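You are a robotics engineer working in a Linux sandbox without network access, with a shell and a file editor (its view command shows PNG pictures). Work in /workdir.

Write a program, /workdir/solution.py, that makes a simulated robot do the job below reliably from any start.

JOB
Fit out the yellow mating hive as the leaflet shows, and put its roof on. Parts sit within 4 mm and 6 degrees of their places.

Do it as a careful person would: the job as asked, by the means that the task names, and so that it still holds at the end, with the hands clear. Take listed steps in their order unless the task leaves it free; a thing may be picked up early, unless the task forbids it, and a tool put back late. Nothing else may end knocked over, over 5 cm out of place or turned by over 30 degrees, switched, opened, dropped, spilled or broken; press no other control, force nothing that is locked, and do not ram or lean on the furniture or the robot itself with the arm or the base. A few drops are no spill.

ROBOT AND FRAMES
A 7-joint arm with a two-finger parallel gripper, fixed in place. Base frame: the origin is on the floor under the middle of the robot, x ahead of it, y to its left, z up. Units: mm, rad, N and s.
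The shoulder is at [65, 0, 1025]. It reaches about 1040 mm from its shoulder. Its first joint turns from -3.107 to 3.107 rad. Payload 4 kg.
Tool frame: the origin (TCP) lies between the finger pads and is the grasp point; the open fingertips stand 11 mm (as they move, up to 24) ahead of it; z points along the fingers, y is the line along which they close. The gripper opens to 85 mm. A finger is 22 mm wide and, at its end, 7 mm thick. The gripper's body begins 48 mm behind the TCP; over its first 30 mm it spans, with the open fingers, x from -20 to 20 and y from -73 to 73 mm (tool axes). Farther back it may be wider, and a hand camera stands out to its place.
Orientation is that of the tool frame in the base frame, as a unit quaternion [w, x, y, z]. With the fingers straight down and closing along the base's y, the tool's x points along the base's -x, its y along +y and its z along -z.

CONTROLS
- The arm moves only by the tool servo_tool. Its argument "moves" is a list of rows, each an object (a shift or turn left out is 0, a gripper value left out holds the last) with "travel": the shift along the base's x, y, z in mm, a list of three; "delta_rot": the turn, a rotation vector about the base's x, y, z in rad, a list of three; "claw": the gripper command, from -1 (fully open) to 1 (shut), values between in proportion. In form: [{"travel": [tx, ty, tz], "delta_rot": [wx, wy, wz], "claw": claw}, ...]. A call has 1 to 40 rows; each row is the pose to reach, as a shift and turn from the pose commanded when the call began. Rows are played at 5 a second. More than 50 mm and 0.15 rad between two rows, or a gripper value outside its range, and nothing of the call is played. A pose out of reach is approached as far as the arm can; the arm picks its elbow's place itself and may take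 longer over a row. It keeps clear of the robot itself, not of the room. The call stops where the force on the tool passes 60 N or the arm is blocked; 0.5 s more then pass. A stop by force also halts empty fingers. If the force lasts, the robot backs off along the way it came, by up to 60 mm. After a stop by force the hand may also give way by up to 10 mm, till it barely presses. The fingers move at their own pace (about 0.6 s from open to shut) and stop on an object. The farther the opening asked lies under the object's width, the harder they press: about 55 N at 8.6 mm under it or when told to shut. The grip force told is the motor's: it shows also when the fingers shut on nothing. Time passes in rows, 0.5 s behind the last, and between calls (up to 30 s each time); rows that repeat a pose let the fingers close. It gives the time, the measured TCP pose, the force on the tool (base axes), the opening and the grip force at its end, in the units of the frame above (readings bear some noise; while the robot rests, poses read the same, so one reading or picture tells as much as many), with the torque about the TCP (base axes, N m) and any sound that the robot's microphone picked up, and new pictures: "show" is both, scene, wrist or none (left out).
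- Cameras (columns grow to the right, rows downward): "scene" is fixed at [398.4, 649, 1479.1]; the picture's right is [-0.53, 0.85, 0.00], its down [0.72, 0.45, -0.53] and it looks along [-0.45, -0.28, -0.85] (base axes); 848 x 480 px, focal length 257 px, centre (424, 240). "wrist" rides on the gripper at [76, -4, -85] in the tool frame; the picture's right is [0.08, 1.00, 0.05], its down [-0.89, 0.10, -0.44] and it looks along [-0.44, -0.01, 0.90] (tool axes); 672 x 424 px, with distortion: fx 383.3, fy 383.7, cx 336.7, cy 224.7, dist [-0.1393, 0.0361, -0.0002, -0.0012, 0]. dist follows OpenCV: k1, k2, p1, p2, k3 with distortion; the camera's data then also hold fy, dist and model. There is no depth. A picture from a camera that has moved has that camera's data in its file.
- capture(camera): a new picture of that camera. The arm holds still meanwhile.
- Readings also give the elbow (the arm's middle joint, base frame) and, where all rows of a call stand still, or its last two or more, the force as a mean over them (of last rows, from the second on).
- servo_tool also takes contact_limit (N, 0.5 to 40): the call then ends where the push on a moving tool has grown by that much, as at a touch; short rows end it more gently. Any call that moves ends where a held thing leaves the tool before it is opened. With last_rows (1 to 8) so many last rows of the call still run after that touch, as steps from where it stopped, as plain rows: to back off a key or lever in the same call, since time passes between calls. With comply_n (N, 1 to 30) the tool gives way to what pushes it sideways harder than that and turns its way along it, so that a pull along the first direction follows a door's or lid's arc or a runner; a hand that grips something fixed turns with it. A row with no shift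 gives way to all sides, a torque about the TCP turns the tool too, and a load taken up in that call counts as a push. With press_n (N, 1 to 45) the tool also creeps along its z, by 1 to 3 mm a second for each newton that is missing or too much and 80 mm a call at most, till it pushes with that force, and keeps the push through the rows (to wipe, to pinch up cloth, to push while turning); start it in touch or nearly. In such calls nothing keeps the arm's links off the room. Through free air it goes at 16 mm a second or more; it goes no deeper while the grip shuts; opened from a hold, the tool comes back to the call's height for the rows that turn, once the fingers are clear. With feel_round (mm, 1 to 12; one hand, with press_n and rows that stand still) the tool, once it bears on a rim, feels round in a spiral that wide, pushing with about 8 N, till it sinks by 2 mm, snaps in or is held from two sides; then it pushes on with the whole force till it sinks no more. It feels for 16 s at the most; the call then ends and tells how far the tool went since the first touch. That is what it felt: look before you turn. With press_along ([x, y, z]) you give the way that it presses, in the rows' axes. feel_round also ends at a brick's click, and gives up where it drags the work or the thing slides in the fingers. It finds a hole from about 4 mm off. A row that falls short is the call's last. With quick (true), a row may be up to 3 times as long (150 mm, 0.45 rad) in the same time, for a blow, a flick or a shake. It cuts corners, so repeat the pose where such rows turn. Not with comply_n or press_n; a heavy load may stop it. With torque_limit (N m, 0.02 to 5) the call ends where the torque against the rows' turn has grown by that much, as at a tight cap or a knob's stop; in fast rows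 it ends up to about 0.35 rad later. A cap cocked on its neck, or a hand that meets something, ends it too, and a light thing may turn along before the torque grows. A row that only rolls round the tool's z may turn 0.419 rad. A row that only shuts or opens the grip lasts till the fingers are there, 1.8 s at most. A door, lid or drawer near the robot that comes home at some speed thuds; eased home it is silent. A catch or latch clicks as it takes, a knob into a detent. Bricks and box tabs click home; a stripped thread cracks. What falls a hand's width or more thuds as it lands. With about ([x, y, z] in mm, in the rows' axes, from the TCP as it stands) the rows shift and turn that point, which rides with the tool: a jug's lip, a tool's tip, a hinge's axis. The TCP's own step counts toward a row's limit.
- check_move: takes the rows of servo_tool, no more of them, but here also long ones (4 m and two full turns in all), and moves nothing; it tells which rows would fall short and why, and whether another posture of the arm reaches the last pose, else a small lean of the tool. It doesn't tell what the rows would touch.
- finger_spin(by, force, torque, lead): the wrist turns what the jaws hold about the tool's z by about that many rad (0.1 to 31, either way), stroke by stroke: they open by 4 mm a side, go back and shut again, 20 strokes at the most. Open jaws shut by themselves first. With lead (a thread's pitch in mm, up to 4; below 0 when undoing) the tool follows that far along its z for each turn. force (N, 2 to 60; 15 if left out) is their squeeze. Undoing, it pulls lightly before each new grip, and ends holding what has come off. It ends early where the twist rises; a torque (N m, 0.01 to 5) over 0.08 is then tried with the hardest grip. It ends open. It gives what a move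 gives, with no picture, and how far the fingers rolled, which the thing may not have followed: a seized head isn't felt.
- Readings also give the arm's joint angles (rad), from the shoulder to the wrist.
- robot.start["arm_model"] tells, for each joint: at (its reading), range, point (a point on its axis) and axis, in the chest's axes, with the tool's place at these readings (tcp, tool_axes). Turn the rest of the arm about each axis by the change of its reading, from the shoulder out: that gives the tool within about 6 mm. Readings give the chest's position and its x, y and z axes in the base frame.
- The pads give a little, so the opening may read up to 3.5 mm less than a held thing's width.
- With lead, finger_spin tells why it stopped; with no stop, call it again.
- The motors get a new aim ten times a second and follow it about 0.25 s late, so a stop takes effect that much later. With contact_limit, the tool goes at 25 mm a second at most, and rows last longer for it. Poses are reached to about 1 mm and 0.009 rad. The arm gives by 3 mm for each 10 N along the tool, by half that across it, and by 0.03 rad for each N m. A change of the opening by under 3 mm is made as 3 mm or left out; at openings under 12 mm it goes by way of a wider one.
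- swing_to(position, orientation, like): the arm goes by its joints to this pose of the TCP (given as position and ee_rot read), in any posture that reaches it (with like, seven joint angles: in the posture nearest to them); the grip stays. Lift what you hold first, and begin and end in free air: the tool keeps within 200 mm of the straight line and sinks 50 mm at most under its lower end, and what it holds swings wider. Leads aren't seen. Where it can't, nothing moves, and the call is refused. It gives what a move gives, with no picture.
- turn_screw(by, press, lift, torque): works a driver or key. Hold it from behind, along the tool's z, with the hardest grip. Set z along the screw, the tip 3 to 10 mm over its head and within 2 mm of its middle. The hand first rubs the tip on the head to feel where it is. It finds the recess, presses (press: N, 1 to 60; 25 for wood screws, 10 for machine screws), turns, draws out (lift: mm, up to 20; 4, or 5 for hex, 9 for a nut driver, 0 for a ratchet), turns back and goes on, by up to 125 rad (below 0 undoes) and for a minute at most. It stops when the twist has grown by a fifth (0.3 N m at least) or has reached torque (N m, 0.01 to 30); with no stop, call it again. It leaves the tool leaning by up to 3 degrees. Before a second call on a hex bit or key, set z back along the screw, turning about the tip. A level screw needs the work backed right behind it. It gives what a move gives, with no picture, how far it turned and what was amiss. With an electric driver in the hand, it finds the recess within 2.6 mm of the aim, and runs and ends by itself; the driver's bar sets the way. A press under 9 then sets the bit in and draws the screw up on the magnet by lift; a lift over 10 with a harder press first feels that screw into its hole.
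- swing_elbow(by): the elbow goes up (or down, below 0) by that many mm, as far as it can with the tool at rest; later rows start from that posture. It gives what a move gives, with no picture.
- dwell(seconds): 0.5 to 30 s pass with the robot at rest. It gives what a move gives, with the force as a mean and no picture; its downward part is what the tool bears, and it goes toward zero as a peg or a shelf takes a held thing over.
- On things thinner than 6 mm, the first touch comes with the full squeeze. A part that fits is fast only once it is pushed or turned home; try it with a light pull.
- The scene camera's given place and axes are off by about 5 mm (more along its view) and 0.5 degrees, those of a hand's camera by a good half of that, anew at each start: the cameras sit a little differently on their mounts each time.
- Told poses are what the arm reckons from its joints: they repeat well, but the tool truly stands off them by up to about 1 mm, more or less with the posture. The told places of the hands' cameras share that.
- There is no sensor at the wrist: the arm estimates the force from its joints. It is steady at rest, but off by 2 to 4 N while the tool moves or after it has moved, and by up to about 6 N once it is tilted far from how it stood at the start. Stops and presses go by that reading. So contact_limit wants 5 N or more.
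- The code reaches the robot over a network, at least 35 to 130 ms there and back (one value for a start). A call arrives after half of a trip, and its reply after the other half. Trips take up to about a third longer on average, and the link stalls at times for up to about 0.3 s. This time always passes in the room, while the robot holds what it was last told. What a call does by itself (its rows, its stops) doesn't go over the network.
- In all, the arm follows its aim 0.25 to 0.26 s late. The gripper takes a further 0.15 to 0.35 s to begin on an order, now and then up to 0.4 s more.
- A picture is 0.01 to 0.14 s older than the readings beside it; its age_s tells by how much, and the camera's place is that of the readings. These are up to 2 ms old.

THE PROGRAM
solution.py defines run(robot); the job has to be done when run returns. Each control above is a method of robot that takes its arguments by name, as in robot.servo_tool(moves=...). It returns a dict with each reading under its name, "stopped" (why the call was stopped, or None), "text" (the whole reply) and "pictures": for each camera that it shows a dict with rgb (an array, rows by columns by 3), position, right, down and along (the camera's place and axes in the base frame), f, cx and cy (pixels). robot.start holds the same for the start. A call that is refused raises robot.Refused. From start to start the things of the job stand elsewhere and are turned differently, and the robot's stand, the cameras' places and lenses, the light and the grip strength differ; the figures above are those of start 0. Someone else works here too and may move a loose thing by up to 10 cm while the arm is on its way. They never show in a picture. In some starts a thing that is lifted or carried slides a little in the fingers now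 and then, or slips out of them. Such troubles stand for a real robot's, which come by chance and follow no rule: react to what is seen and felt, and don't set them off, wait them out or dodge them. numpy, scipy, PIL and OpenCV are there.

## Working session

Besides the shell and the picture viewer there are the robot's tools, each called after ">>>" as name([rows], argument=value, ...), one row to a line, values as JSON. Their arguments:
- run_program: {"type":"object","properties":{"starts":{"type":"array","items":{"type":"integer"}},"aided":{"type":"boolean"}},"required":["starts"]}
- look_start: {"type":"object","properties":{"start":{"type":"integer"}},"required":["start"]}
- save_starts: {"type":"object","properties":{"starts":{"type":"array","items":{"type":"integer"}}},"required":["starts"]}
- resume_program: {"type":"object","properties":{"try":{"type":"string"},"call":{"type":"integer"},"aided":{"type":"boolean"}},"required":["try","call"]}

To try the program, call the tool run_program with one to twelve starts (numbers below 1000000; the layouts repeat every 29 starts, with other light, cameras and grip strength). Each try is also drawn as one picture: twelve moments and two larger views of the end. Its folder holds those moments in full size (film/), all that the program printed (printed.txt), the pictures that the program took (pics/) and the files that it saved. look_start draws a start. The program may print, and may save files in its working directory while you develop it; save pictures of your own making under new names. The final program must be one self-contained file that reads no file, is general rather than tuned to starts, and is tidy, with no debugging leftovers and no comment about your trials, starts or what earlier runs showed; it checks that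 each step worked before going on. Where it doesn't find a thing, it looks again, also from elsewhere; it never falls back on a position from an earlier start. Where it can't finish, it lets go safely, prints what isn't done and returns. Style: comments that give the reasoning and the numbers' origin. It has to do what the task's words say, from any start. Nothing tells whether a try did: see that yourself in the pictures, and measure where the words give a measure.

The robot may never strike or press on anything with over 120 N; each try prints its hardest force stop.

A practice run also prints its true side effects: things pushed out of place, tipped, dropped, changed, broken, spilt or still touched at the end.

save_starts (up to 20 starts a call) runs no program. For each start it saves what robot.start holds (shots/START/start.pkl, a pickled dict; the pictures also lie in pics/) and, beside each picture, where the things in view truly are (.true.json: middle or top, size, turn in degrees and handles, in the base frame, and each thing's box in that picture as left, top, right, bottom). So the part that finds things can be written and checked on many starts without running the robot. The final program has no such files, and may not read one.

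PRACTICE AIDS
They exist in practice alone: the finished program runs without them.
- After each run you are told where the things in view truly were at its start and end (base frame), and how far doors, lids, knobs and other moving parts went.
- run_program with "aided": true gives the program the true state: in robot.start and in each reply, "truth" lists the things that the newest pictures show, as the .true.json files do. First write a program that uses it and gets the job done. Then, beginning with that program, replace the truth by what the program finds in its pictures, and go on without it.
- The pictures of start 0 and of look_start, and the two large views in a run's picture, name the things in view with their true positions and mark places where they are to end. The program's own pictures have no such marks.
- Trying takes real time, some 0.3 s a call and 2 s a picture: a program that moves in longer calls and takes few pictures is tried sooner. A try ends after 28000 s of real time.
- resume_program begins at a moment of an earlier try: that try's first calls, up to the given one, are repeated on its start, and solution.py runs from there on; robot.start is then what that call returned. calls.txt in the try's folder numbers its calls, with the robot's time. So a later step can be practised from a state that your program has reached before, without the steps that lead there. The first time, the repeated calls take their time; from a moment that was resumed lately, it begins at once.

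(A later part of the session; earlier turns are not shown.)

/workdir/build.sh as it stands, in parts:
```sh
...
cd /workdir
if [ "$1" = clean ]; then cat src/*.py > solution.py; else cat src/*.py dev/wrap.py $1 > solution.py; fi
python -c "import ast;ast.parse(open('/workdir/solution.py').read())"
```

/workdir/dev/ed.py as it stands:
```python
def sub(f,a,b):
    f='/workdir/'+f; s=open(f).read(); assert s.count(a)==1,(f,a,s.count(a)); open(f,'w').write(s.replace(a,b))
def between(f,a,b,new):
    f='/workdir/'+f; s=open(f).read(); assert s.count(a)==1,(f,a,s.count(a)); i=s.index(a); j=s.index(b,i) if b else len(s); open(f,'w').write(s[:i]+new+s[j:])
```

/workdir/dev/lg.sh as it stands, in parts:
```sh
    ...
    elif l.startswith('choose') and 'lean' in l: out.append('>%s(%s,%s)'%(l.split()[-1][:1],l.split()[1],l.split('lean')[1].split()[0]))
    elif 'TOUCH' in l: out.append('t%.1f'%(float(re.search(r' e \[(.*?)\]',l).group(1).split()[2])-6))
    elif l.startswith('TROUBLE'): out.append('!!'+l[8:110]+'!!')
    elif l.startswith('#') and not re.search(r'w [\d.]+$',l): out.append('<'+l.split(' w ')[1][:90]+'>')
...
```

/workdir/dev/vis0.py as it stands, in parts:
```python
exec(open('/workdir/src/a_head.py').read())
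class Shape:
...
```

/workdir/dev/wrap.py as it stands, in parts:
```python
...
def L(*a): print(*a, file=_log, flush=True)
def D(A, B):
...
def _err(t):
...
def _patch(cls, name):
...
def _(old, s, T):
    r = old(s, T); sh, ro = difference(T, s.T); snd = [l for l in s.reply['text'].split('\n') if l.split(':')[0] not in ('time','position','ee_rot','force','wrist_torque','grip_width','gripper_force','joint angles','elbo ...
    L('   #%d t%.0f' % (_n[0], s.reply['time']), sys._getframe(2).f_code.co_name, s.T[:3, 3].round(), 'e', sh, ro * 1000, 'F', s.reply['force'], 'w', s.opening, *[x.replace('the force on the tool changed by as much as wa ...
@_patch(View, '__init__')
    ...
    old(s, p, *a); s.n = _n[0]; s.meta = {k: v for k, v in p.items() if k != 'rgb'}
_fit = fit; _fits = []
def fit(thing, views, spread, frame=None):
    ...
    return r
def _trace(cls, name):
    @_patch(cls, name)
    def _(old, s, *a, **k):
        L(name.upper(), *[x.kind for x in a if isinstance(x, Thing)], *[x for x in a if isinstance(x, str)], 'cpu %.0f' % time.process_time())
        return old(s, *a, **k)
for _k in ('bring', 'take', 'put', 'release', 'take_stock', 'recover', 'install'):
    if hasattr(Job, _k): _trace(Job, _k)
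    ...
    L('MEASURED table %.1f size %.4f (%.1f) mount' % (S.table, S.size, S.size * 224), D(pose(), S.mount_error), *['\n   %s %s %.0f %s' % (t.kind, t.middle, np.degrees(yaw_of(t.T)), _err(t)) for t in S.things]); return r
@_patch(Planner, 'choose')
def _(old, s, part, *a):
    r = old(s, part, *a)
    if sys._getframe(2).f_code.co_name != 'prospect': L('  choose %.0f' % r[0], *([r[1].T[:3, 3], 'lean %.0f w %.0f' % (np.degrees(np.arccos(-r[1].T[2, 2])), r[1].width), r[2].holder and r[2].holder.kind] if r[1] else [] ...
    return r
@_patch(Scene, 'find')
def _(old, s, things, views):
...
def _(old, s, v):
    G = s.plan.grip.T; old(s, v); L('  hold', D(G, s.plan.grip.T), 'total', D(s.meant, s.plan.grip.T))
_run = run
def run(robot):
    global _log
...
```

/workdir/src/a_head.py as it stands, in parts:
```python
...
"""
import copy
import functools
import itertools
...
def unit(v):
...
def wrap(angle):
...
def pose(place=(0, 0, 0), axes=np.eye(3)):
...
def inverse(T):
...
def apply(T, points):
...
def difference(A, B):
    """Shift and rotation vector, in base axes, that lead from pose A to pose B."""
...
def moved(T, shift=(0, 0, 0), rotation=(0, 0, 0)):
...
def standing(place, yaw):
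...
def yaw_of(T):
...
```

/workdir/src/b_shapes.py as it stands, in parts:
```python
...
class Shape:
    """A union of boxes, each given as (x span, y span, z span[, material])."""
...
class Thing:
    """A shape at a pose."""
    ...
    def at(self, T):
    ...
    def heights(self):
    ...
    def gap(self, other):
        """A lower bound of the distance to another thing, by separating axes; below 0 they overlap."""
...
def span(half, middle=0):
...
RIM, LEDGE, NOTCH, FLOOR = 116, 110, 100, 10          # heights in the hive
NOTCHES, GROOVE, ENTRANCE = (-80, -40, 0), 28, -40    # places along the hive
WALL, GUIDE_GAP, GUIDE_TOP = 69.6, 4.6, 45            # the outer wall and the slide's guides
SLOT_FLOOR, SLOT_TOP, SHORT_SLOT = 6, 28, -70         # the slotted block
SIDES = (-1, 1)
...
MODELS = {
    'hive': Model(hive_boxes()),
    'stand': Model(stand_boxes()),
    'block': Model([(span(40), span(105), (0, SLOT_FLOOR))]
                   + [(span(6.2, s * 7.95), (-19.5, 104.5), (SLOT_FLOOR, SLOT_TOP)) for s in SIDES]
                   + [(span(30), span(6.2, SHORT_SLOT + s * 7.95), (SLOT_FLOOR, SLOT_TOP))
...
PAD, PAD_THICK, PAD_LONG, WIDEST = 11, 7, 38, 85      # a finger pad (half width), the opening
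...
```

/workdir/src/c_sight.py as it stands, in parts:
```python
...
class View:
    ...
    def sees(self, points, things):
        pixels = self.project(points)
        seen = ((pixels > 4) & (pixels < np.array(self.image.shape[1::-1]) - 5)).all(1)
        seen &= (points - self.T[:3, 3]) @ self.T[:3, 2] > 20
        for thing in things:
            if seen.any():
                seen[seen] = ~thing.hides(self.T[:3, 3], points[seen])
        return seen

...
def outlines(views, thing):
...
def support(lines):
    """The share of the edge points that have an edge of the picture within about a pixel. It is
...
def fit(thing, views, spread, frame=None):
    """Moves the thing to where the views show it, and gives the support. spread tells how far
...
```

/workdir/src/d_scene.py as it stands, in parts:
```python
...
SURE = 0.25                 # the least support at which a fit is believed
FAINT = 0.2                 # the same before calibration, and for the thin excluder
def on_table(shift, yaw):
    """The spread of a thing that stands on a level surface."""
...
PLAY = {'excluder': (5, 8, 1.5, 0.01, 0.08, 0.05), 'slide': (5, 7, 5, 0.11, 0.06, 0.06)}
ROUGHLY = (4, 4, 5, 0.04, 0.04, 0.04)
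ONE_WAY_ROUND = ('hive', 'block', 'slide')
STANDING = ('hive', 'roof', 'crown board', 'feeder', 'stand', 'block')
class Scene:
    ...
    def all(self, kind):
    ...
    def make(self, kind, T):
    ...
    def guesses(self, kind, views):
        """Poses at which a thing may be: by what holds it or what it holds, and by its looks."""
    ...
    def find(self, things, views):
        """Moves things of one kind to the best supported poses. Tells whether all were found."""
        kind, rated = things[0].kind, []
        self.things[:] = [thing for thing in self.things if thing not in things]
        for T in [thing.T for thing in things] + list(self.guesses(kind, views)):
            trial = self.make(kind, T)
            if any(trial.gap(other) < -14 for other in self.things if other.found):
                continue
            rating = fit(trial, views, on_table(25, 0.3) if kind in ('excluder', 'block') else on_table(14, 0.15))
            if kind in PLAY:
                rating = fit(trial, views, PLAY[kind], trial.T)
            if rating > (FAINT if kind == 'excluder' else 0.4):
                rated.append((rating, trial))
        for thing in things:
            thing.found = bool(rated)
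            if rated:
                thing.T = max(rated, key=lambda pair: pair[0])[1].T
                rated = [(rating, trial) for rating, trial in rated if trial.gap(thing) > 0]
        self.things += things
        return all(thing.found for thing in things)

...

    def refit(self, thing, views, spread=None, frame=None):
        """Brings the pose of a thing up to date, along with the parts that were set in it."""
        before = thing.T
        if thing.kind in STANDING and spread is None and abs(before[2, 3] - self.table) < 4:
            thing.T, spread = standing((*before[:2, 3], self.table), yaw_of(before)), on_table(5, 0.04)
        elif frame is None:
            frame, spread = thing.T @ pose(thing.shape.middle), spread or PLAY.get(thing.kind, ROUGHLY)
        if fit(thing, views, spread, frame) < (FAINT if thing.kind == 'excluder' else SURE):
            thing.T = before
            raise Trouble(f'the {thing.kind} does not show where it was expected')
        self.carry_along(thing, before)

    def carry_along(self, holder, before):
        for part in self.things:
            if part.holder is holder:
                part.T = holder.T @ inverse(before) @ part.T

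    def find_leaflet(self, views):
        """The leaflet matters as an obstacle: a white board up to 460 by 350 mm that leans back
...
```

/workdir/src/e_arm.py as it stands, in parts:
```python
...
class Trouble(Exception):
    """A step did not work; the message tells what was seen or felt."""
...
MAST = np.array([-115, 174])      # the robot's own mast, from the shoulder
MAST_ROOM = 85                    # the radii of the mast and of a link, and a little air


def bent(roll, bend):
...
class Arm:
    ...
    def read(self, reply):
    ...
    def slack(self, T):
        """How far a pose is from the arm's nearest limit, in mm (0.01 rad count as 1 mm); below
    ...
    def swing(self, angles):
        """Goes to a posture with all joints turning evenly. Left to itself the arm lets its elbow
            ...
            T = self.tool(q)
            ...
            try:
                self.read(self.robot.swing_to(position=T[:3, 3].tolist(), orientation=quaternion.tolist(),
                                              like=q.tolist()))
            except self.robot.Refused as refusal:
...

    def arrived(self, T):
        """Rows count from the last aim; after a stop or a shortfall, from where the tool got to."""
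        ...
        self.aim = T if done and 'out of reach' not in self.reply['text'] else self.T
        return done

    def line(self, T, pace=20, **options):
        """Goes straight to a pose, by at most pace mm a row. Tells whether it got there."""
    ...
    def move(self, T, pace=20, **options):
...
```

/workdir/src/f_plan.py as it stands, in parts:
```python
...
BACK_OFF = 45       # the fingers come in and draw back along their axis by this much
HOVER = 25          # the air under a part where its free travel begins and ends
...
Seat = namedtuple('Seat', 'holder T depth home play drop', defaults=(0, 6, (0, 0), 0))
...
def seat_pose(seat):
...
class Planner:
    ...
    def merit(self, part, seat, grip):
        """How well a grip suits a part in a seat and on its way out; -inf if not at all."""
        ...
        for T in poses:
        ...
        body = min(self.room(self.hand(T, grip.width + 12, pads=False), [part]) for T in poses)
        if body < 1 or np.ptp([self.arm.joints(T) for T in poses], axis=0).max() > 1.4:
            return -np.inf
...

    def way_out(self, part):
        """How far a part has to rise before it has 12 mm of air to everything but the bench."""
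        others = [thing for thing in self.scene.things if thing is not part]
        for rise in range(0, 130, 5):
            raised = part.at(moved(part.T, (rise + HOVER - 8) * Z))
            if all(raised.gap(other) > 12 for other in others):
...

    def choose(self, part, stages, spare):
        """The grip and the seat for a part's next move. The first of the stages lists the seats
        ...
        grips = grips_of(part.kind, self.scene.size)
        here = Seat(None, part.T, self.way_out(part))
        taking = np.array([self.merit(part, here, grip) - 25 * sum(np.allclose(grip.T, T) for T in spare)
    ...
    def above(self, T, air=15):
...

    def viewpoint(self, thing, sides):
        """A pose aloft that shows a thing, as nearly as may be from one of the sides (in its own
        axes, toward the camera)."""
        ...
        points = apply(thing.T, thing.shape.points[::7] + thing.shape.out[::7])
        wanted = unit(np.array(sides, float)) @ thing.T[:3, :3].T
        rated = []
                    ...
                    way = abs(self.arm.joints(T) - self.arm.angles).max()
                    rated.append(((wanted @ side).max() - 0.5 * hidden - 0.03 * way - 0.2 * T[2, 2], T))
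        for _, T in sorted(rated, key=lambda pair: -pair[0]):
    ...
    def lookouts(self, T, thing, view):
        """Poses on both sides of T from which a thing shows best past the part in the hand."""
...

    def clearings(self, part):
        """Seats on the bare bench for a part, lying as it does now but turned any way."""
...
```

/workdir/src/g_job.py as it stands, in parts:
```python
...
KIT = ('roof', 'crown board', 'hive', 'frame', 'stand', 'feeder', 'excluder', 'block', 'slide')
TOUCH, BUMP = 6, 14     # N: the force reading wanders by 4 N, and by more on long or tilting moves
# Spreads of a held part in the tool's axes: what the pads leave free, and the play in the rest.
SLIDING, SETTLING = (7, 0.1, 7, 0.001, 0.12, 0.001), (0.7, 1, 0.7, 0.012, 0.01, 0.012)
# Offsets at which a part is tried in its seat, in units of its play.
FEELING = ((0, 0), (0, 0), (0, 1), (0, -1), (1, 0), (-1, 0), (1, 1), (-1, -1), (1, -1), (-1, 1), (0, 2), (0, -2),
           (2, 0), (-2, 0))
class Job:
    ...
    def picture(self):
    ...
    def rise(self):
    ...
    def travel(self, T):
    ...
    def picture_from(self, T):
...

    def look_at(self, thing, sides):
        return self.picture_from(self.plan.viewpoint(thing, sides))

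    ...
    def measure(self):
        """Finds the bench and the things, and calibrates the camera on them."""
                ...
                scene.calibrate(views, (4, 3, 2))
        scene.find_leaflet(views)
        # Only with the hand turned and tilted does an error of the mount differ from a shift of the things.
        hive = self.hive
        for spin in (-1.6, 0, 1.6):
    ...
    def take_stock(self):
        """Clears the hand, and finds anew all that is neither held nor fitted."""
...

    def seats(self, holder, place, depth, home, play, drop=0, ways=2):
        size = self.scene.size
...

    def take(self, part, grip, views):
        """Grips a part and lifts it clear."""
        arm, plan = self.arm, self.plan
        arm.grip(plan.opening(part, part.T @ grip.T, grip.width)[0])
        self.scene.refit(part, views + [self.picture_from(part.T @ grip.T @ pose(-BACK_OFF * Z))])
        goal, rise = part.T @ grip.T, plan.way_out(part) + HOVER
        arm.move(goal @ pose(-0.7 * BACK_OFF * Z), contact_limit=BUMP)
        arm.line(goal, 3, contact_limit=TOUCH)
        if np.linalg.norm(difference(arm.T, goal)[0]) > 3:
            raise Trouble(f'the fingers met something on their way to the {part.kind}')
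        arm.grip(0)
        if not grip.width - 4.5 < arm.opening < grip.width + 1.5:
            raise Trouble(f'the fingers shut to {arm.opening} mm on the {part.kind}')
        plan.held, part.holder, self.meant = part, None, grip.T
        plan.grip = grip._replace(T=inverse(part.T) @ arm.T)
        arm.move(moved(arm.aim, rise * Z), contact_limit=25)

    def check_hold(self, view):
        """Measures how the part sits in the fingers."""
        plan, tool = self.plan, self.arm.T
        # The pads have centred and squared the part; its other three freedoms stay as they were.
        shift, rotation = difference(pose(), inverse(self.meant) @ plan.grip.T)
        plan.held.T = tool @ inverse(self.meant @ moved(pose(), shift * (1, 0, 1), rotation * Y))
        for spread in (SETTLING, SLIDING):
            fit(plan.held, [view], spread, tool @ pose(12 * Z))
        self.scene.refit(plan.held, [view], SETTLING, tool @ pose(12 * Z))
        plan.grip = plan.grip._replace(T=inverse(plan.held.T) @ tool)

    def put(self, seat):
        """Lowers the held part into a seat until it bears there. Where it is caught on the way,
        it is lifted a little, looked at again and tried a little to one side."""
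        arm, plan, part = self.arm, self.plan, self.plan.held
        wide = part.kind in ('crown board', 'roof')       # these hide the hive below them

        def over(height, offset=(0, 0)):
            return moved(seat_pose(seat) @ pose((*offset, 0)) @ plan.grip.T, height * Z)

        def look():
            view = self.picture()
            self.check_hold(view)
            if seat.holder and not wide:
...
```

```bash
cd /workdir/dev; cat > e1.py <<'E'
from ed import *
f='src/f_plan.py'
sub(f,"""        if body < 1 or np.ptp(""","""        # A skewed grip is the last resort, and may use up the margin that the hand's boxes have.
        if body < (1 if grip.firm else -5) or np.ptp(""")
f='src/e_arm.py'
between(f,"            try:\n                self.read(self.robot.swing_to","    def arrived","""            with contextlib.suppress(self.robot.Refused):
                self.read(self.robot.swing_to(position=T[:3, 3].tolist(), orientation=quaternion.tolist(),
                                              like=q.tolist()))
                if self.arrived(T):
                    continue
            # Close to the robot's body swing_to balks, while rows find their own way past it.
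            for between in np.linspace(self.angles, q, 5)[1:]:
                self.move(self.tool(between))

""")
sub(f,"""        return done

""","""        if 'left the tool' in self.reply['text']:
            raise Trouble('the part has slipped out of the fingers')
        return done

""")
sub('src/a_head.py',"import copy\n","import contextlib\nimport copy\n")
f='src/c_sight.py'
s=open('/workdir/'+f).read()
s+='''

def best_fit(thing, views, trials, frame):
    """Fits a thing from several first guesses, and keeps the best supported pose. Each trial is
    a pose, the spreads of the fits that follow one another, and the support that it forfeits
    for being less likely."""
    rated = []
    for thing.T, spreads, doubt in trials:
        rated.append(([fit(thing, views, spread, frame) for spread in spreads][-1] - doubt, thing.T))
    thing.T = max(rated, key=lambda pair: pair[0])[1]
'''
open('/workdir/'+f,'w').write(s)
f='src/d_scene.py'
between(f,"    def refit(","    def carry_along","""    def refit(self, thing, views):
        \"\"\"Brings the pose of a thing up to date, along with the parts that were set in it.\"\"\"
        before = thing.T
        if thing.kind in STANDING and abs(before[2, 3] - self.table) < 4 and before[2, 2] > 0.999:
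            T = standing((*before[:2, 3], self.table), yaw_of(before))
            trials = [(T, [on_table(4, 0.03)], 0), (T, [on_table(15, 0.1), on_table(3, 0.02)], 0.1)]
        else:
            play = np.array(PLAY.get(thing.kind, ROUGHLY))
            trials = [(before, [play], 0), (moved(before, 5 * Z), [2 * play, play], 0.08)]
        best_fit(thing, views, trials, before @ pose(thing.shape.middle))
        # Each view counts by itself, as the thing may have been moved between them.
        if min([support([line]) for line in outlines(views, thing) if line.weight.sum() > 20], default=0) < SURE:
            thing.T = before
            raise Trouble(f'the {thing.kind} does not show where it was expected')
        self.carry_along(thing, before)

""")
sub(f,"ROUGHLY = (4, 4, 5, 0.04, 0.04, 0.04)","ROUGHLY = (3, 3, 3, 0.04, 0.04, 0.03)")
between(f,"        for T in [thing.T for thing in things] + list","        for thing in things:\n            thing.found","""        others = [other for other in self.things if other.found and other.kind in MODELS]
        for n, T in enumerate([thing.T for thing in things] + list(self.guesses(kind, views))):
            trial = self.make(kind, T)
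            if any(trial.gap(other) < -14 for other in others):
                continue
            stayed = n < len(things)
            loose = kind in ('excluder', 'block')      # their guesses are the roughest
            rating = fit(trial, views, on_table(4, 0.04) if stayed else on_table(25, 0.3) if loose else on_table(14, 0.15))
            if kind in PLAY:
                rating = fit(trial, views, PLAY[kind], trial.T)
            if rating > (FAINT if kind == 'excluder' else 0.4) and all(trial.gap(other) > -7 for other in others):
                rated.append((rating + 0.08 * stayed, trial))
""")
f='src/g_job.py'
between(f,"# Spreads of a held part","# Offsets at which","""# Spreads of a held part in the tool's axes: the play of the fingers; how well it is known where
# they took it; and how far it may have slid and turned between them.
SETTLING, TAKING = (0.3, 1, 0.3, 0.012, 0.003, 0.012), (1.8, 0.1, 1.8, 0.001, 0.01, 0.001)
SLIDING = (7, 0.1, 7, 0.001, 0.12, 0.001)
""")
sub(f,"""        scene.find_leaflet(views)
""","""        scene.find_leaflet(views)
        scene.things.append(Thing('robot', ROBOT, pose(arm.shoulder)))
""")
sub('src/e_arm.py',"""and a little air
""","""and a little air
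ROBOT = Shape([(span(70), span(70), (-300, 70)), (span(35, MAST[0]), span(35, MAST[1]), (-300, 900))])
""")
between(f,"    def seats(self","    def take(self","""    def seats(self, holder, place, depth, home, play, drop=0, yaws=(0, np.pi)):
        size = self.scene.size
        return [Seat(holder, standing(size * np.array(place), yaw), size * depth, size * home, play, drop)
                for yaw in yaws]

""")
between(f,"    def take(self",None,'''    def take(self, part, grip, views):
        """Grips a part and lifts it clear."""
        arm, plan = self.arm, self.plan
        opening = plan.opening(part, part.T @ grip.T, grip.width)[0]
        arm.grip(opening)
        self.scene.refit(part, views + [self.picture_from(part.T @ grip.T @ pose(-BACK_OFF * Z))])
        goal, self.origin = part.T @ grip.T, plan.present_seat(part)
        arm.move(goal @ pose(-0.7 * BACK_OFF * Z), contact_limit=BUMP)
        arm.line(goal, 3, contact_limit=TOUCH)
        short = np.linalg.norm(difference(arm.T, goal)[0])
        if short < 3:
            arm.grip(0)
        # The pads give by up to 3.5 mm; a skewed part reads wider.
        if short >= 3 or not -4.5 < arm.opening - grip.width < (2 if grip.firm else 8):
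            felt = f'stopped {short:.0f} mm short of' if short >= 3 else f'shut to {arm.opening} mm on'
            self.withdraw(opening)
            raise Trouble(f'the fingers {felt} the {part.kind}')
        # The pads have centred and squared the part; its other three freedoms stay as they were.
        shift, rotation = difference(pose(), inverse(goal) @ arm.T)
        self.taken = grip.T @ moved(pose(), shift * (1, 0, 1), rotation * Y)
        plan.held, plan.grip = part, grip._replace(T=self.taken)
        arm.move(moved(arm.aim, (self.origin.depth + HOVER) * Z), contact_limit=25)

    def check_hold(self, view):
        """Measures how the part sits in the fingers. If it slides at all, it is mostly straight
        down. Where the picture tells nothing, the last measure stands."""
        plan, tool = self.plan, self.arm.T
        T = tool @ inverse(self.taken)
        trials = [(moved(T, -sink * Z), (SETTLING, TAKING, SETTLING), 0.045 * np.sqrt(sink))
                  for sink in (0, 3, 5, 7, 10, 13)]
        trials += [(start, (SETTLING, SLIDING, SETTLING), 0.25) for start in (plan.held.T, moved(T, -7 * Z))]
        best_fit(plan.held, [view], trials, tool @ pose(12 * Z))
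        if support(outlines([view], plan.held)) > SURE:
            plan.grip = plan.grip._replace(T=inverse(plan.held.T) @ tool)

    def put(self, seat):
        """Lowers the held part into a seat until it bears there, and lets go. Where it is caught
        on the way, it is lifted a little, looked at again and tried a little to one side."""
        arm, plan, part = self.arm, self.plan, self.plan.held
        wide = part.kind in ('crown board', 'roof')       # these hide the hive below them

        def over(height, offset=(0, 0)):
            return moved(seat_pose(seat) @ pose((*offset, 0)) @ plan.grip.T, height * Z)

        def look():
            if seat.holder:
                self.check_hold(self.picture())
                if not wide:
                    self.scene.refit(seat.holder, [self.view])

        if wide and seat.holder:
            self.scene.refit(seat.holder, [self.picture_from(T) for T in plan.lookouts(over(0), seat.holder, self.view)])
        aside = (0, -4 if part.kind == 'slide' and seat.holder is self.hive else 0)    # off the wall
        self.travel(plan.above(over(seat.depth + HOVER, aside)))
        look()
        height = seat.depth
        arm.move(over(height + 8, aside), contact_limit=BUMP)
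        for offset in np.array(FEELING) * seat.play:
            look()
            if arm.line(over(height + 4, offset), 2, contact_limit=TOUCH):
                arm.line(over(-8, offset), 2, contact_limit=TOUCH)
            height = arm.T[2, 3] - over(0)[2, 3]
            if height < seat.home:
                part.T = seat_pose(seat)
                return self.withdraw(min(plan.opening(part, arm.T, plan.grip.width)[0], arm.opening + 11))
            arm.move(moved(arm.aim, 7 * Z), 3)
        raise Trouble(f'the {part.kind} stops {height:.0f} mm above its place')

    def withdraw(self, opening):
        """Opens the fingers as far as given, and takes them out along their axis."""
        self.plan.held = None
        self.arm.grip(opening)
        self.arm.line(self.arm.aim @ pose(-BACK_OFF * Z), contact_limit=BUMP)
        self.rise()
        self.arm.grip(WIDEST)

    def put_back(self):
        """Sets the held part down where it came from, or else on the bare bench."""
        plan = self.plan
        seats = [seat for seat in plan.clearings(plan.held.at(seat_pose(self.origin)), plan.held)
                 if plan.merit(plan.held, seat, plan.grip) > -np.inf]
        for seat in [self.origin] + seats[:2]:
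            with contextlib.suppress(Trouble):
                if plan.held:
                    self.put(seat)

    def inspect(self, part):
        """Looks at a part from two sides, and at the hive if the part is on it."""
        up = part.T[2, :3]
        front = -Y * up[2] ** 2 * (part.kind == 'slide')      # the hive's wall may be behind it
        views = [self.look_at(part, 1.3 * (up + front) + s * X) for s in SIDES]
        if part.gap(self.hive) < 2:
            self.scene.refit(self.hive, views)
        self.scene.refit(part, views)
        return views

    def install(self, kind, seats, slots=()):
        """Gets a part into one of its seats, and ends only when it has been seen there."""
        def off(part):
            """The larger of the distance and the angle to the seat, as a share of the 4 mm and 6 degrees allowed."""
            middle = pose(part.shape.middle)
            errors = [np.linalg.norm(difference(seat_pose(seat) @ middle, part.T @ middle), axis=1) for seat in seats]
            return (errors / np.array([4, np.radians(6)])).max(1).min() if part.found else np.inf

        plan, tried, troubled, puts = self.plan, [], False, 0
        for _ in range(ATTEMPTS):
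            try:
                if troubled:
                    self.take_stock()
                if not plan.held:
                    part = min((thing for thing in self.scene.all(kind) if not thing.holder), key=off)
                    for thing in (part, self.hive):
                        if not thing.found:
                            raise Trouble(f'the {thing.kind} was not found')
                    views = self.inspect(part)
                    if off(part) < 0.9:
                        part.holder = self.hive
                        return
                    grip, seat = plan.choose(part, [seats, slots] + 2 * [plan.clearings(part, part)], tried)
                    tried.append(grip.T)
                    puts = 0
                    self.take(part, grip, views)
                puts += 1
                if puts == 1 or puts == 2 and self.arm.slack(seat_pose(seat) @ plan.grip.T) > 0:
                    self.put(seat)
                else:
                    self.put_back()
                troubled = False
            except Trouble as trouble:
                print(f'Looking again, as {trouble}.')
                troubled = True
        raise Trouble(f'the {kind} could not be brought to its place')

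    def work(self):
        try:
            self.measure()
        except Trouble:
            self.measure()
        hive, block = self.hive, self.scene.all('block')[0]
        self.install('excluder', self.seats(hive, (GROOVE, 0, FLOOR), RIM - FLOOR, 22, (1, 1.5)))
        self.install('feeder', self.seats(hive, (68, 0, FLOOR), RIM - FLOOR, 15, (2, 2)))
        for x in NOTCHES:
            self.install('frame', self.seats(hive, (x, 0, NOTCH - 78), RIM - NOTCH + 78, 8.3, (1, 1), drop=7))
        slots = [seat for y, yaw in ((SHORT_SLOT, 0), (5, np.pi / 2), (42, np.pi / 2), (80, np.pi / 2))
                 for seat in self.seats(block, (0, y, SLOT_FLOOR), SLOT_TOP - SLOT_FLOOR, 13, (1, 0.5), 6, (yaw, yaw + np.pi))]
        self.install('slide', self.seats(hive, (ENTRANCE, -WALL - GUIDE_GAP / 2, FLOOR), GUIDE_TOP - FLOOR, 18, (1.5, 0.8), 8, [0]),
                     slots)
        self.install('crown board', self.seats(hive, (0, 0, LEDGE), RIM - LEDGE, 3, (1.5, 1.5)))
        self.install('roof', self.seats(hive, (0, 0, 100), 16, 8, (1.5, 1.5)))


def run(robot):
    job = Job(robot)
    try:
        job.work()
    except Trouble as trouble:
        print(f'Not done: {trouble}')
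''')
sub(f,"TOUCH, BUMP =","ATTEMPTS = 6\nTOUCH, BUMP =")
sub(f,"""    def look_at(self, thing, sides):
        return self.picture_from(self.plan.viewpoint(thing, sides))""","""    def look_at(self, thing, side):
        return self.picture_from(self.plan.viewpoint(thing, side))""")
f='src/f_plan.py'
sub(f,"def viewpoint(self, thing, sides)","def viewpoint(self, thing, wanted)")
sub(f,"from one of the sides (in its own","from the wanted side (in its own")
sub(f,"wanted = unit(np.array(sides, float)) @ thing.T[:3, :3].T","wanted = thing.T[:3, :3] @ unit(wanted)")
sub(f,"(wanted @ side).max()","wanted @ side")
between(f,"    def way_out(","    def choose",'''    def present_seat(self, part):
        """Where a part is now. It is out of there when it has 12 mm of air to everything."""
        others = [thing for thing in self.scene.things if thing is not part and thing.found]
        for depth in range(0, 130, 5):
            raised = part.at(moved(part.T, (depth + HOVER - 8) * Z))
            if all(raised.gap(other) > 12 for other in others):
                break
        return Seat(None, part.T, depth, 10, (1, 1))

''')
sub(f,"here = Seat(None, part.T, self.way_out(part))","here = self.present_seat(part)")
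sub(f,"def clearings(self, part):","def clearings(self, part, itself):")
sub(f,"""        others = [thing for thing in self.scene.things if thing is not part]

        def laid_at""","""        others = [thing for thing in self.scene.things if thing is not itself]
        if part.heights.min() > self.scene.table + 4:
            return []

        def laid_at""")
f='dev/wrap.py'
between(f,"_fit = fit;","def _trace","""_bf = best_fit; _fits = []
def best_fit(thing, views, trials, frame):
    T0 = thing.T; _bf(thing, views, trials, frame); M = pose(thing.shape.middle); r = ['%.2f(%.0f)' % (support([l]), l.weight.sum()) for l in outlines(views, thing)]
    L('  fit%d' % len(_fits), thing.kind, sys._getframe(1).f_code.co_name[0] + '.' + sys._getframe(2).f_code.co_name, [v.n for v in views], *r, D(T0 @ M, thing.T @ M), _err(thing))
    S = _job[0].scene
    _fits.append(dict(kind=thing.kind, T0=T0, T=thing.T, trials=trials, frame=frame, size=S.size, table=S.table, r=r, others=[(t.kind, t.T) for t in S.things if t is not thing and t.kind in MODELS], views=[(v.n, v.meta, v.T, [(h.shape.lo, h.shape.hi, h.T) for h in v.hand]) for v in views], truth=_truth[0]))
""")
between(f,"@_patch(Planner, 'choose')","@_patch(Scene, 'find')","""@_patch(Planner, 'choose')
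def _(old, s, part, *a):
    g, seat = old(s, part, *a)
    L('  choose %.0f+%.0f' % (s.merit(part, s.present_seat(part), g), s.merit(part, seat, g)), g.T[:3, 3], 'lean %.0f w %.0f' % (np.degrees(np.arccos(-g.T[2, 2])), g.width), g.firm, seat.holder and seat.holder.kind)
    return g, seat
""")
sub(f,"D(s.meant,","D(s.taken,")
sub(f,"    r = old(s, T); sh","    sh")
sub(f,"""for x in snd]); return r""","""for x in snd]); return old(s, T)""")
sub(f,"('bring', 'take', 'put', 'release', 'take_stock', 'recover', 'install')","('take', 'put', 'withdraw', 'take_stock', 'put_back', 'install')")
sub(f,"_run = run\n","""@_patch(Arm, 'line')
def _(old, s, T, pace=20, **k):
    r = old(s, T, pace, **k); f = sys._getframe(2)
    if f.f_code.co_name == 'put' and (not r or T[2, 3] < f.f_locals['over'](-2)[2, 3]): L('  height %.1f' % (s.T[2, 3] - f.f_locals['over'](0)[2, 3]), f.f_locals['offset'])
    return r
@_patch(Job, 'inspect')
def _(old, s, part):
    r = old(s, part)
    if part.gap(s.hive) < 2: L('  seen', part.kind, D(s.hive.T, part.T), '/k', apply(inverse(s.hive.T), part.T[:3, 3]) / s.scene.size)
    return r
_run = run
""")
f='dev/lg.sh'
between(f,"    elif 'TOUCH' in l","    elif l.startswith('TROUBLE')","    elif l.startswith('height'): out.append('t'+l.split()[1])\n    elif 'TOUCH' in l: pass\n")
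E
python e1.py; cd ..; ./build.sh
```

```text
(no output)
```

>>> run_program(starts=[0,1,2,3,4,5,6,7], aided=true)

```text
start 0: the program ran to its end; ended at 832 s after 394 calls; force stops 0; side effects: none; picture: runs/017_start0/film.png
truly, at the start (base frame, mm): hive body middle [354.0, 497.0, 800.0], turned -60.0 degrees; wax frame middle [109.0, 611.0, 808.0], turned 155.0 degrees; wax frame middle [158.0, 589.0, 808.0], turned 155.0 degrees; wax frame middle [206.0, 567.0, 808.0], turned 155.0 degrees; queen excluder middle [137.0, 821.0, 796.0], turned -35.0 degrees; entrance slide middle [-52.0, 607.0, 747.0], turned 53.0 degrees; fondant feeder middle [688.0, 114.0, 788.0], turned -15.0 degrees; crown board middle [518.0, 184.0, 753.0], turned 140.0 degrees; hive roof middle [609.0, 362.0, 769.0], turned -38.0 degrees; frame stand middle [158.0, 589.0, 794.0], turned -25.0 degrees
truly, at the end (base frame, mm): hive roof middle [366.0, 507.0, 868.0], turned 120.0 degrees
Looking again, as the hive does not show where it was expected.
Looking again, as the hive does not show where it was expected.
Looking again, as stopped in row 4: the arm was blocked (arm near the robot's body); the commanded pose is now the measured one.
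Looking again, as stopped in row 1: the arm was blocked (arm near the robot's body); the commanded pose is now the measured one.
Looking again, as the hive was not found.
Looking again, as the hive was not found.
Not done: the roof could not be brought to its place

start 1: the program ran to its end; ended at 569 s after 286 calls; force stops 0; side effects: none; picture: runs/017_start1/film.png
truly, at the start (base frame, mm): hive body middle [510.0, 257.0, 796.0], turned 123.0 degrees; wax frame middle [291.0, 443.0, 804.0], turned 119.0 degrees; wax frame middle [318.0, 395.0, 804.0], turned 119.0 degrees; wax frame middle [345.0, 347.0, 804.0], turned 119.0 degrees; queen excluder middle [365.0, 574.0, 792.0], turned -88.0 degrees; entrance slide middle [183.0, 483.0, 741.0], turned -157.0 degrees; fondant feeder middle [835.0, -249.0, 784.0], turned 155.0 degrees; crown board middle [589.0, -74.0, 747.0], turned -59.0 degrees; hive roof middle [780.0, 34.0, 764.0], turned 20.0 degrees; frame stand middle [318.0, 395.0, 790.0], turned -61.0 degrees; mating hive leaflet middle [753.0, 445.0, 879.0], turned -62.0 degrees
truly, at the end (base frame, mm): hive body middle [510.0, 257.0, 796.0], turned 123.0 degrees; wax frame middle [499.0, 249.0, 803.0], turned 123.0 degrees; wax frame middle [519.0, 215.0, 803.0], turned 123.0 degrees; wax frame middle [541.0, 181.0, 803.0], turned 123.0 degrees; queen excluder middle [482.0, 272.0, 796.0], turned -57.0 degrees; entrance slide middle [183.0, 483.0, 741.0], turned -157.0 degrees; fondant feeder middle [461.0, 305.0, 794.0], turned -57.0 degrees; crown board middle [589.0, -74.0, 747.0], turned -59.0 degrees; hive roof middle [780.0, 34.0, 764.0], turned 20.0 degrees; frame stand middle [318.0, 395.0, 790.0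], turned -61.0 degrees; mating hive leaflet middle [753.0, 445.0, 879.0], turned -62.0 degrees; slotted block middle [323.0, 572.0, 752.0], turned -88.0 degrees
Looking again, as the hive does not show where it was expected.
Looking again, as the hive does not show where it was expected.
Looking again, as the hive was not found.
Not done: the frame could not be brought to its place

start 2: the program ran to its end; ended at 603 s after 265 calls; force stops 0; side effects: none; picture: runs/017_start2/film.png
truly, at the start (base frame, mm): hive body middle [300.0, 349.0, 798.0], turned 40.0 degrees; wax frame middle [135.0, 539.0, 805.0], turned 126.0 degrees; wax frame middle [166.0, 495.0, 805.0], turned 126.0 degrees; wax frame middle [198.0, 452.0, 805.0], turned 126.0 degrees; queen excluder middle [116.0, 743.0, 794.0], turned -57.0 degrees; entrance slide middle [-37.0, 580.0, 744.0], turned -131.0 degrees; fondant feeder middle [640.0, -11.0, 786.0], turned -145.0 degrees; crown board middle [495.0, 151.0, 750.0], turned -72.0 degrees; hive roof middle [680.0, 297.0, 767.0], turned 139.0 degrees; frame stand middle [166.0, 495.0, 792.0], turned -54.0 degrees
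truly, at the end (base frame, mm): hive body middle [300.0, 349.0, 798.0], turned 40.0 degrees; wax frame middle [291.0, 361.0, 805.0], turned 40.0 degrees; wax frame middle [261.0, 334.0, 805.0], turned 41.0 degrees; wax frame middle [231.0, 308.0, 805.0], turned -139.0 degrees; queen excluder middle [313.0, 377.0, 798.0], turned -140.0 degrees; entrance slide middle [-37.0, 580.0, 744.0], turned -131.0 degrees; fondant feeder middle [341.0, 403.0, 796.0], turned -140.0 degrees; crown board middle [495.0, 151.0, 750.0], turned -72.0 degrees; hive roof middle [680.0, 297.0, 767.0], turned 139.0 degrees; frame stand middle [166.0, 495.0, 792.0], turned -54.0 degrees; mating hive leaflet middle [452.0, 625.0, 872.0], turned -33.0 degrees
Looking again, as the excluder does not show where it was expected.
Looking again, as the frame does not show where it was expected.
Looking again, as the frame does not show where it was expected.
Looking again, as the frame does not show where it was expected.
Looking again, as the frame does not show where it was expected.
Looking again, as the frame does not show where it was expected.
Looking again, as the frame does not show where it was expected.
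Not done: the frame could not be brought to its place

start 3: the program ran to its end; ended at 686 s after 341 calls; force stops 0; side effects: none; picture: runs/017_start3/film.png
truly, at the start (base frame, mm): hive body middle [400.0, 400.0, 788.0], turned 38.0 degrees; wax frame middle [142.0, 567.0, 796.0], turned 128.0 degrees; wax frame middle [176.0, 524.0, 796.0], turned 128.0 degrees; wax frame middle [209.0, 482.0, 796.0], turned 128.0 degrees; queen excluder middle [90.0, 645.0, 785.0], turned -53.0 degrees; fondant feeder middle [771.0, -6.0, 777.0], turned 42.0 degrees; crown board middle [502.0, 94.0, 741.0], turned 125.0 degrees; hive roof middle [741.0, 298.0, 758.0], turned 38.0 degrees; frame stand middle [176.0, 524.0, 782.0], turned -52.0 degrees; slotted block middle [57.0, 621.0, 745.0], turned -53.0 degrees; mating hive leaflet middle [535.0, 689.0, 864.0], turned -36.0 degrees
truly, at the end (base frame, mm): hive body middle [393.0, 410.0, 788.0], turned 36.0 degrees; wax frame middle [385.0, 422.0, 796.0], turned 36.0 degrees; wax frame middle [354.0, 399.0, 796.0], turned 36.0 degrees; wax frame middle [322.0, 375.0, 796.0], turned -144.0 degrees; queen excluder middle [407.0, 438.0, 789.0], turned -144.0 degrees; entrance slide middle [759.0, 9.0, 735.0], turned -143.0 degrees; fondant feeder middle [438.0, 461.0, 786.0], turned 36.0 degrees; crown board middle [502.0, 94.0, 741.0], turned 125.0 degrees; hive roof middle [741.0, 298.0, 758.0], turned 38.0 degrees
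Looking again, as the hive does not show where it was expected.
Looking again, as the hive does not show where it was expected.
Looking again, as the hive was not found.
Looking again, as the hive was not found.
Not done: the slide could not be brought to its place

start 4: the program ran to its end; ended at 786 s after 345 calls; force stops 0; side effects: none; picture: runs/017_start4/film.png
truly, at the start (base frame, mm): hive body middle [592.0, 181.0, 793.0], turned -11.0 degrees; wax frame middle [426.0, 473.0, 801.0], turned 91.0 degrees; wax frame middle [427.0, 421.0, 801.0], turned 91.0 degrees; wax frame middle [428.0, 370.0, 801.0], turned 91.0 degrees; queen excluder middle [497.0, 615.0, 790.0], turned -63.0 degrees; entrance slide middle [614.0, 461.0, 742.0], turned -12.0 degrees; fondant feeder middle [540.0, -251.0, 782.0], turned 9.0 degrees; crown board middle [525.0, -79.0, 748.0], turned -80.0 degrees; hive roof middle [750.0, -119.0, 764.0], turned -57.0 degrees
truly, at the end (base frame, mm): hive body middle [592.0, 181.0, 793.0], turned -11.0 degrees; wax frame middle [595.0, 195.0, 801.0], turned -11.0 degrees; wax frame middle [556.0, 202.0, 801.0], turned -11.0 degrees; wax frame middle [521.0, 209.0, 801.0], turned -11.0 degrees; queen excluder middle [620.0, 190.0, 794.0], turned -11.0 degrees; entrance slide middle [543.0, 127.0, 788.0], turned -11.0 degrees; fondant feeder middle [659.0, 184.0, 792.0], turned -11.0 degrees; crown board middle [454.0, -15.0, 748.0], turned -80.0 degrees; hive roof middle [750.0, -119.0, 764.0], turned -57.0 degrees
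Looking again, as the excluder does not show where it was expected.
Looking again, as the part has slipped out of the fingers.
Looking again, as the hive does not show where it was expected.
Looking again, as the crown board does not show where it was expected.
Looking again, as the hive was not found.
Looking again, as the hive was not found.
Looking again, as the hive was not found.
Looking again, as the hive was not found.
Looking again, as the hive was not found.
Not done: the crown board could not be brought to its place

start 5: the program ran to its end; ended at 709 s after 290 calls; force stops 0; side effects: none; picture: runs/017_start5/film.png
truly, at the start (base frame, mm): hive body middle [438.0, 539.0, 795.0], turned 24.0 degrees; wax frame middle [100.0, 585.0, 803.0], turned 139.0 degrees; wax frame middle [141.0, 549.0, 803.0], turned 139.0 degrees; wax frame middle [182.0, 513.0, 803.0], turned 139.0 degrees; queen excluder middle [58.0, 722.0, 791.0], turned -48.0 degrees; entrance slide middle [276.0, 607.0, 741.0], turned -98.0 degrees; fondant feeder middle [724.0, 15.0, 783.0], turned 111.0 degrees; crown board middle [496.0, 202.0, 747.0], turned -41.0 degrees; hive roof middle [747.0, 246.0, 764.0], turned -41.0 degrees; frame stand middle [141.0, 549.0, 789.0], turned -41.0 degrees
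truly, at the end (base frame, mm): hive body middle [438.0, 538.0, 795.0], turned 24.0 degrees; wax frame middle [431.0, 551.0, 802.0], turned -156.0 degrees; wax frame middle [395.0, 536.0, 802.0], turned 24.0 degrees; wax frame middle [359.0, 519.0, 802.0], turned -156.0 degrees; queen excluder middle [457.0, 563.0, 795.0], turned 24.0 degrees; entrance slide middle [279.0, 613.0, 750.0], turned -91.0 degrees; fondant feeder middle [492.0, 579.0, 793.0], turned -156.0 degrees; crown board middle [496.0, 202.0, 747.0], turned -41.0 degrees; hive roof middle [747.0, 246.0, 764.0], turned -41.0 degrees; frame stand middle [141.0, 549.0, 789.0], turned -41.0 degrees; slotted block middle [26.0, 695.0, 751.0], turned -48.0 degrees; mating hive leaflet middle [635.0, 707.0, 878.0], turned -42.0 degrees
Looking again, as the excluder does not show where it was expected.
Looking again, as the fingers shut to 26.6 mm on the slide.
Looking again, as no grip on the slide is in reach.
Looking again, as the slide does not show where it was expected.
Looking again, as the slide was not found.
Looking again, as no grip on the slide is in reach.
Looking again, as the slide does not show where it was expected.
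Not done: the slide could not be brought to its place

start 6: the program ran to its end; ended at 859 s after 369 calls; force stops 0; side effects: none; picture: runs/017_start6/film.png
truly, at the start (base frame, mm): hive body middle [373.0, 601.0, 804.0], turned 118.0 degrees; wax frame middle [154.0, 552.0, 811.0], turned 115.0 degrees; wax frame middle [176.0, 504.0, 811.0], turned 115.0 degrees; wax frame middle [199.0, 456.0, 811.0], turned 115.0 degrees; queen excluder middle [98.0, 813.0, 800.0], turned -42.0 degrees; entrance slide middle [258.0, 754.0, 751.0], turned -122.0 degrees; fondant feeder middle [605.0, 73.0, 792.0], turned 180.0 degrees; crown board middle [445.0, 204.0, 757.0], turned -50.0 degrees; hive roof middle [569.0, 415.0, 773.0], turned -135.0 degrees; frame stand middle [176.0, 504.0, 798.0], turned -65.0 degrees
truly, at the end (base frame, mm): hive roof middle [359.0, 595.0, 872.0], turned -62.0 degrees; frame stand middle [176.0, 504.0, 798.0], turned -65.0 degrees; slotted block middle [71.0, 784.0, 761.0], turned -42.0 degrees; mating hive leaflet middle [637.0, 689.0, 885.0], turned -47.0 degrees
Looking again, as the fingers shut to 27.0 mm on the slide.
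Looking again, as the hive does not show where it was expected.

start 7: the program ran to its end; ended at 53 s after 22 calls; force stops 0; side effects: none; picture: runs/017_start7/film.png
truly, at the start (base frame, mm): hive body middle [519.0, 289.0, 795.0], turned 162.0 degrees; wax frame middle [295.0, 546.0, 802.0], turned 118.0 degrees; wax frame middle [319.0, 499.0, 802.0], turned 118.0 degrees; wax frame middle [344.0, 452.0, 802.0], turned 118.0 degrees; queen excluder middle [253.0, 630.0, 791.0], turned -54.0 degrees; entrance slide middle [171.0, 667.0, 742.0], turned 101.0 degrees; fondant feeder middle [641.0, -163.0, 783.0], turned -148.0 degrees; crown board middle [499.0, 33.0, 748.0], turned -67.0 degrees; hive roof middle [801.0, 65.0, 764.0], turned -1.0 degrees; frame stand middle [319.0, 499.0, 789.0], turned -62.0 degrees
truly, at the end (base frame, mm): hive body middle [519.0, 289.0, 795.0], turned 162.0 degrees; wax frame middle [295.0, 546.0, 802.0], turned 118.0 degrees; wax frame middle [319.0, 499.0, 802.0], turned 118.0 degrees; wax frame middle [344.0, 452.0, 802.0], turned 118.0 degrees; queen excluder middle [253.0, 630.0, 791.0], turned -54.0 degrees; entrance slide middle [171.0, 667.0, 742.0], turned 101.0 degrees; fondant feeder middle [641.0, -163.0, 783.0], turned -148.0 degrees; crown board middle [499.0, 33.0, 748.0], turned -67.0 degrees; hive roof middle [801.0, 65.0, 764.0], turned -1.0 degrees
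Not done: the slide was not found
```

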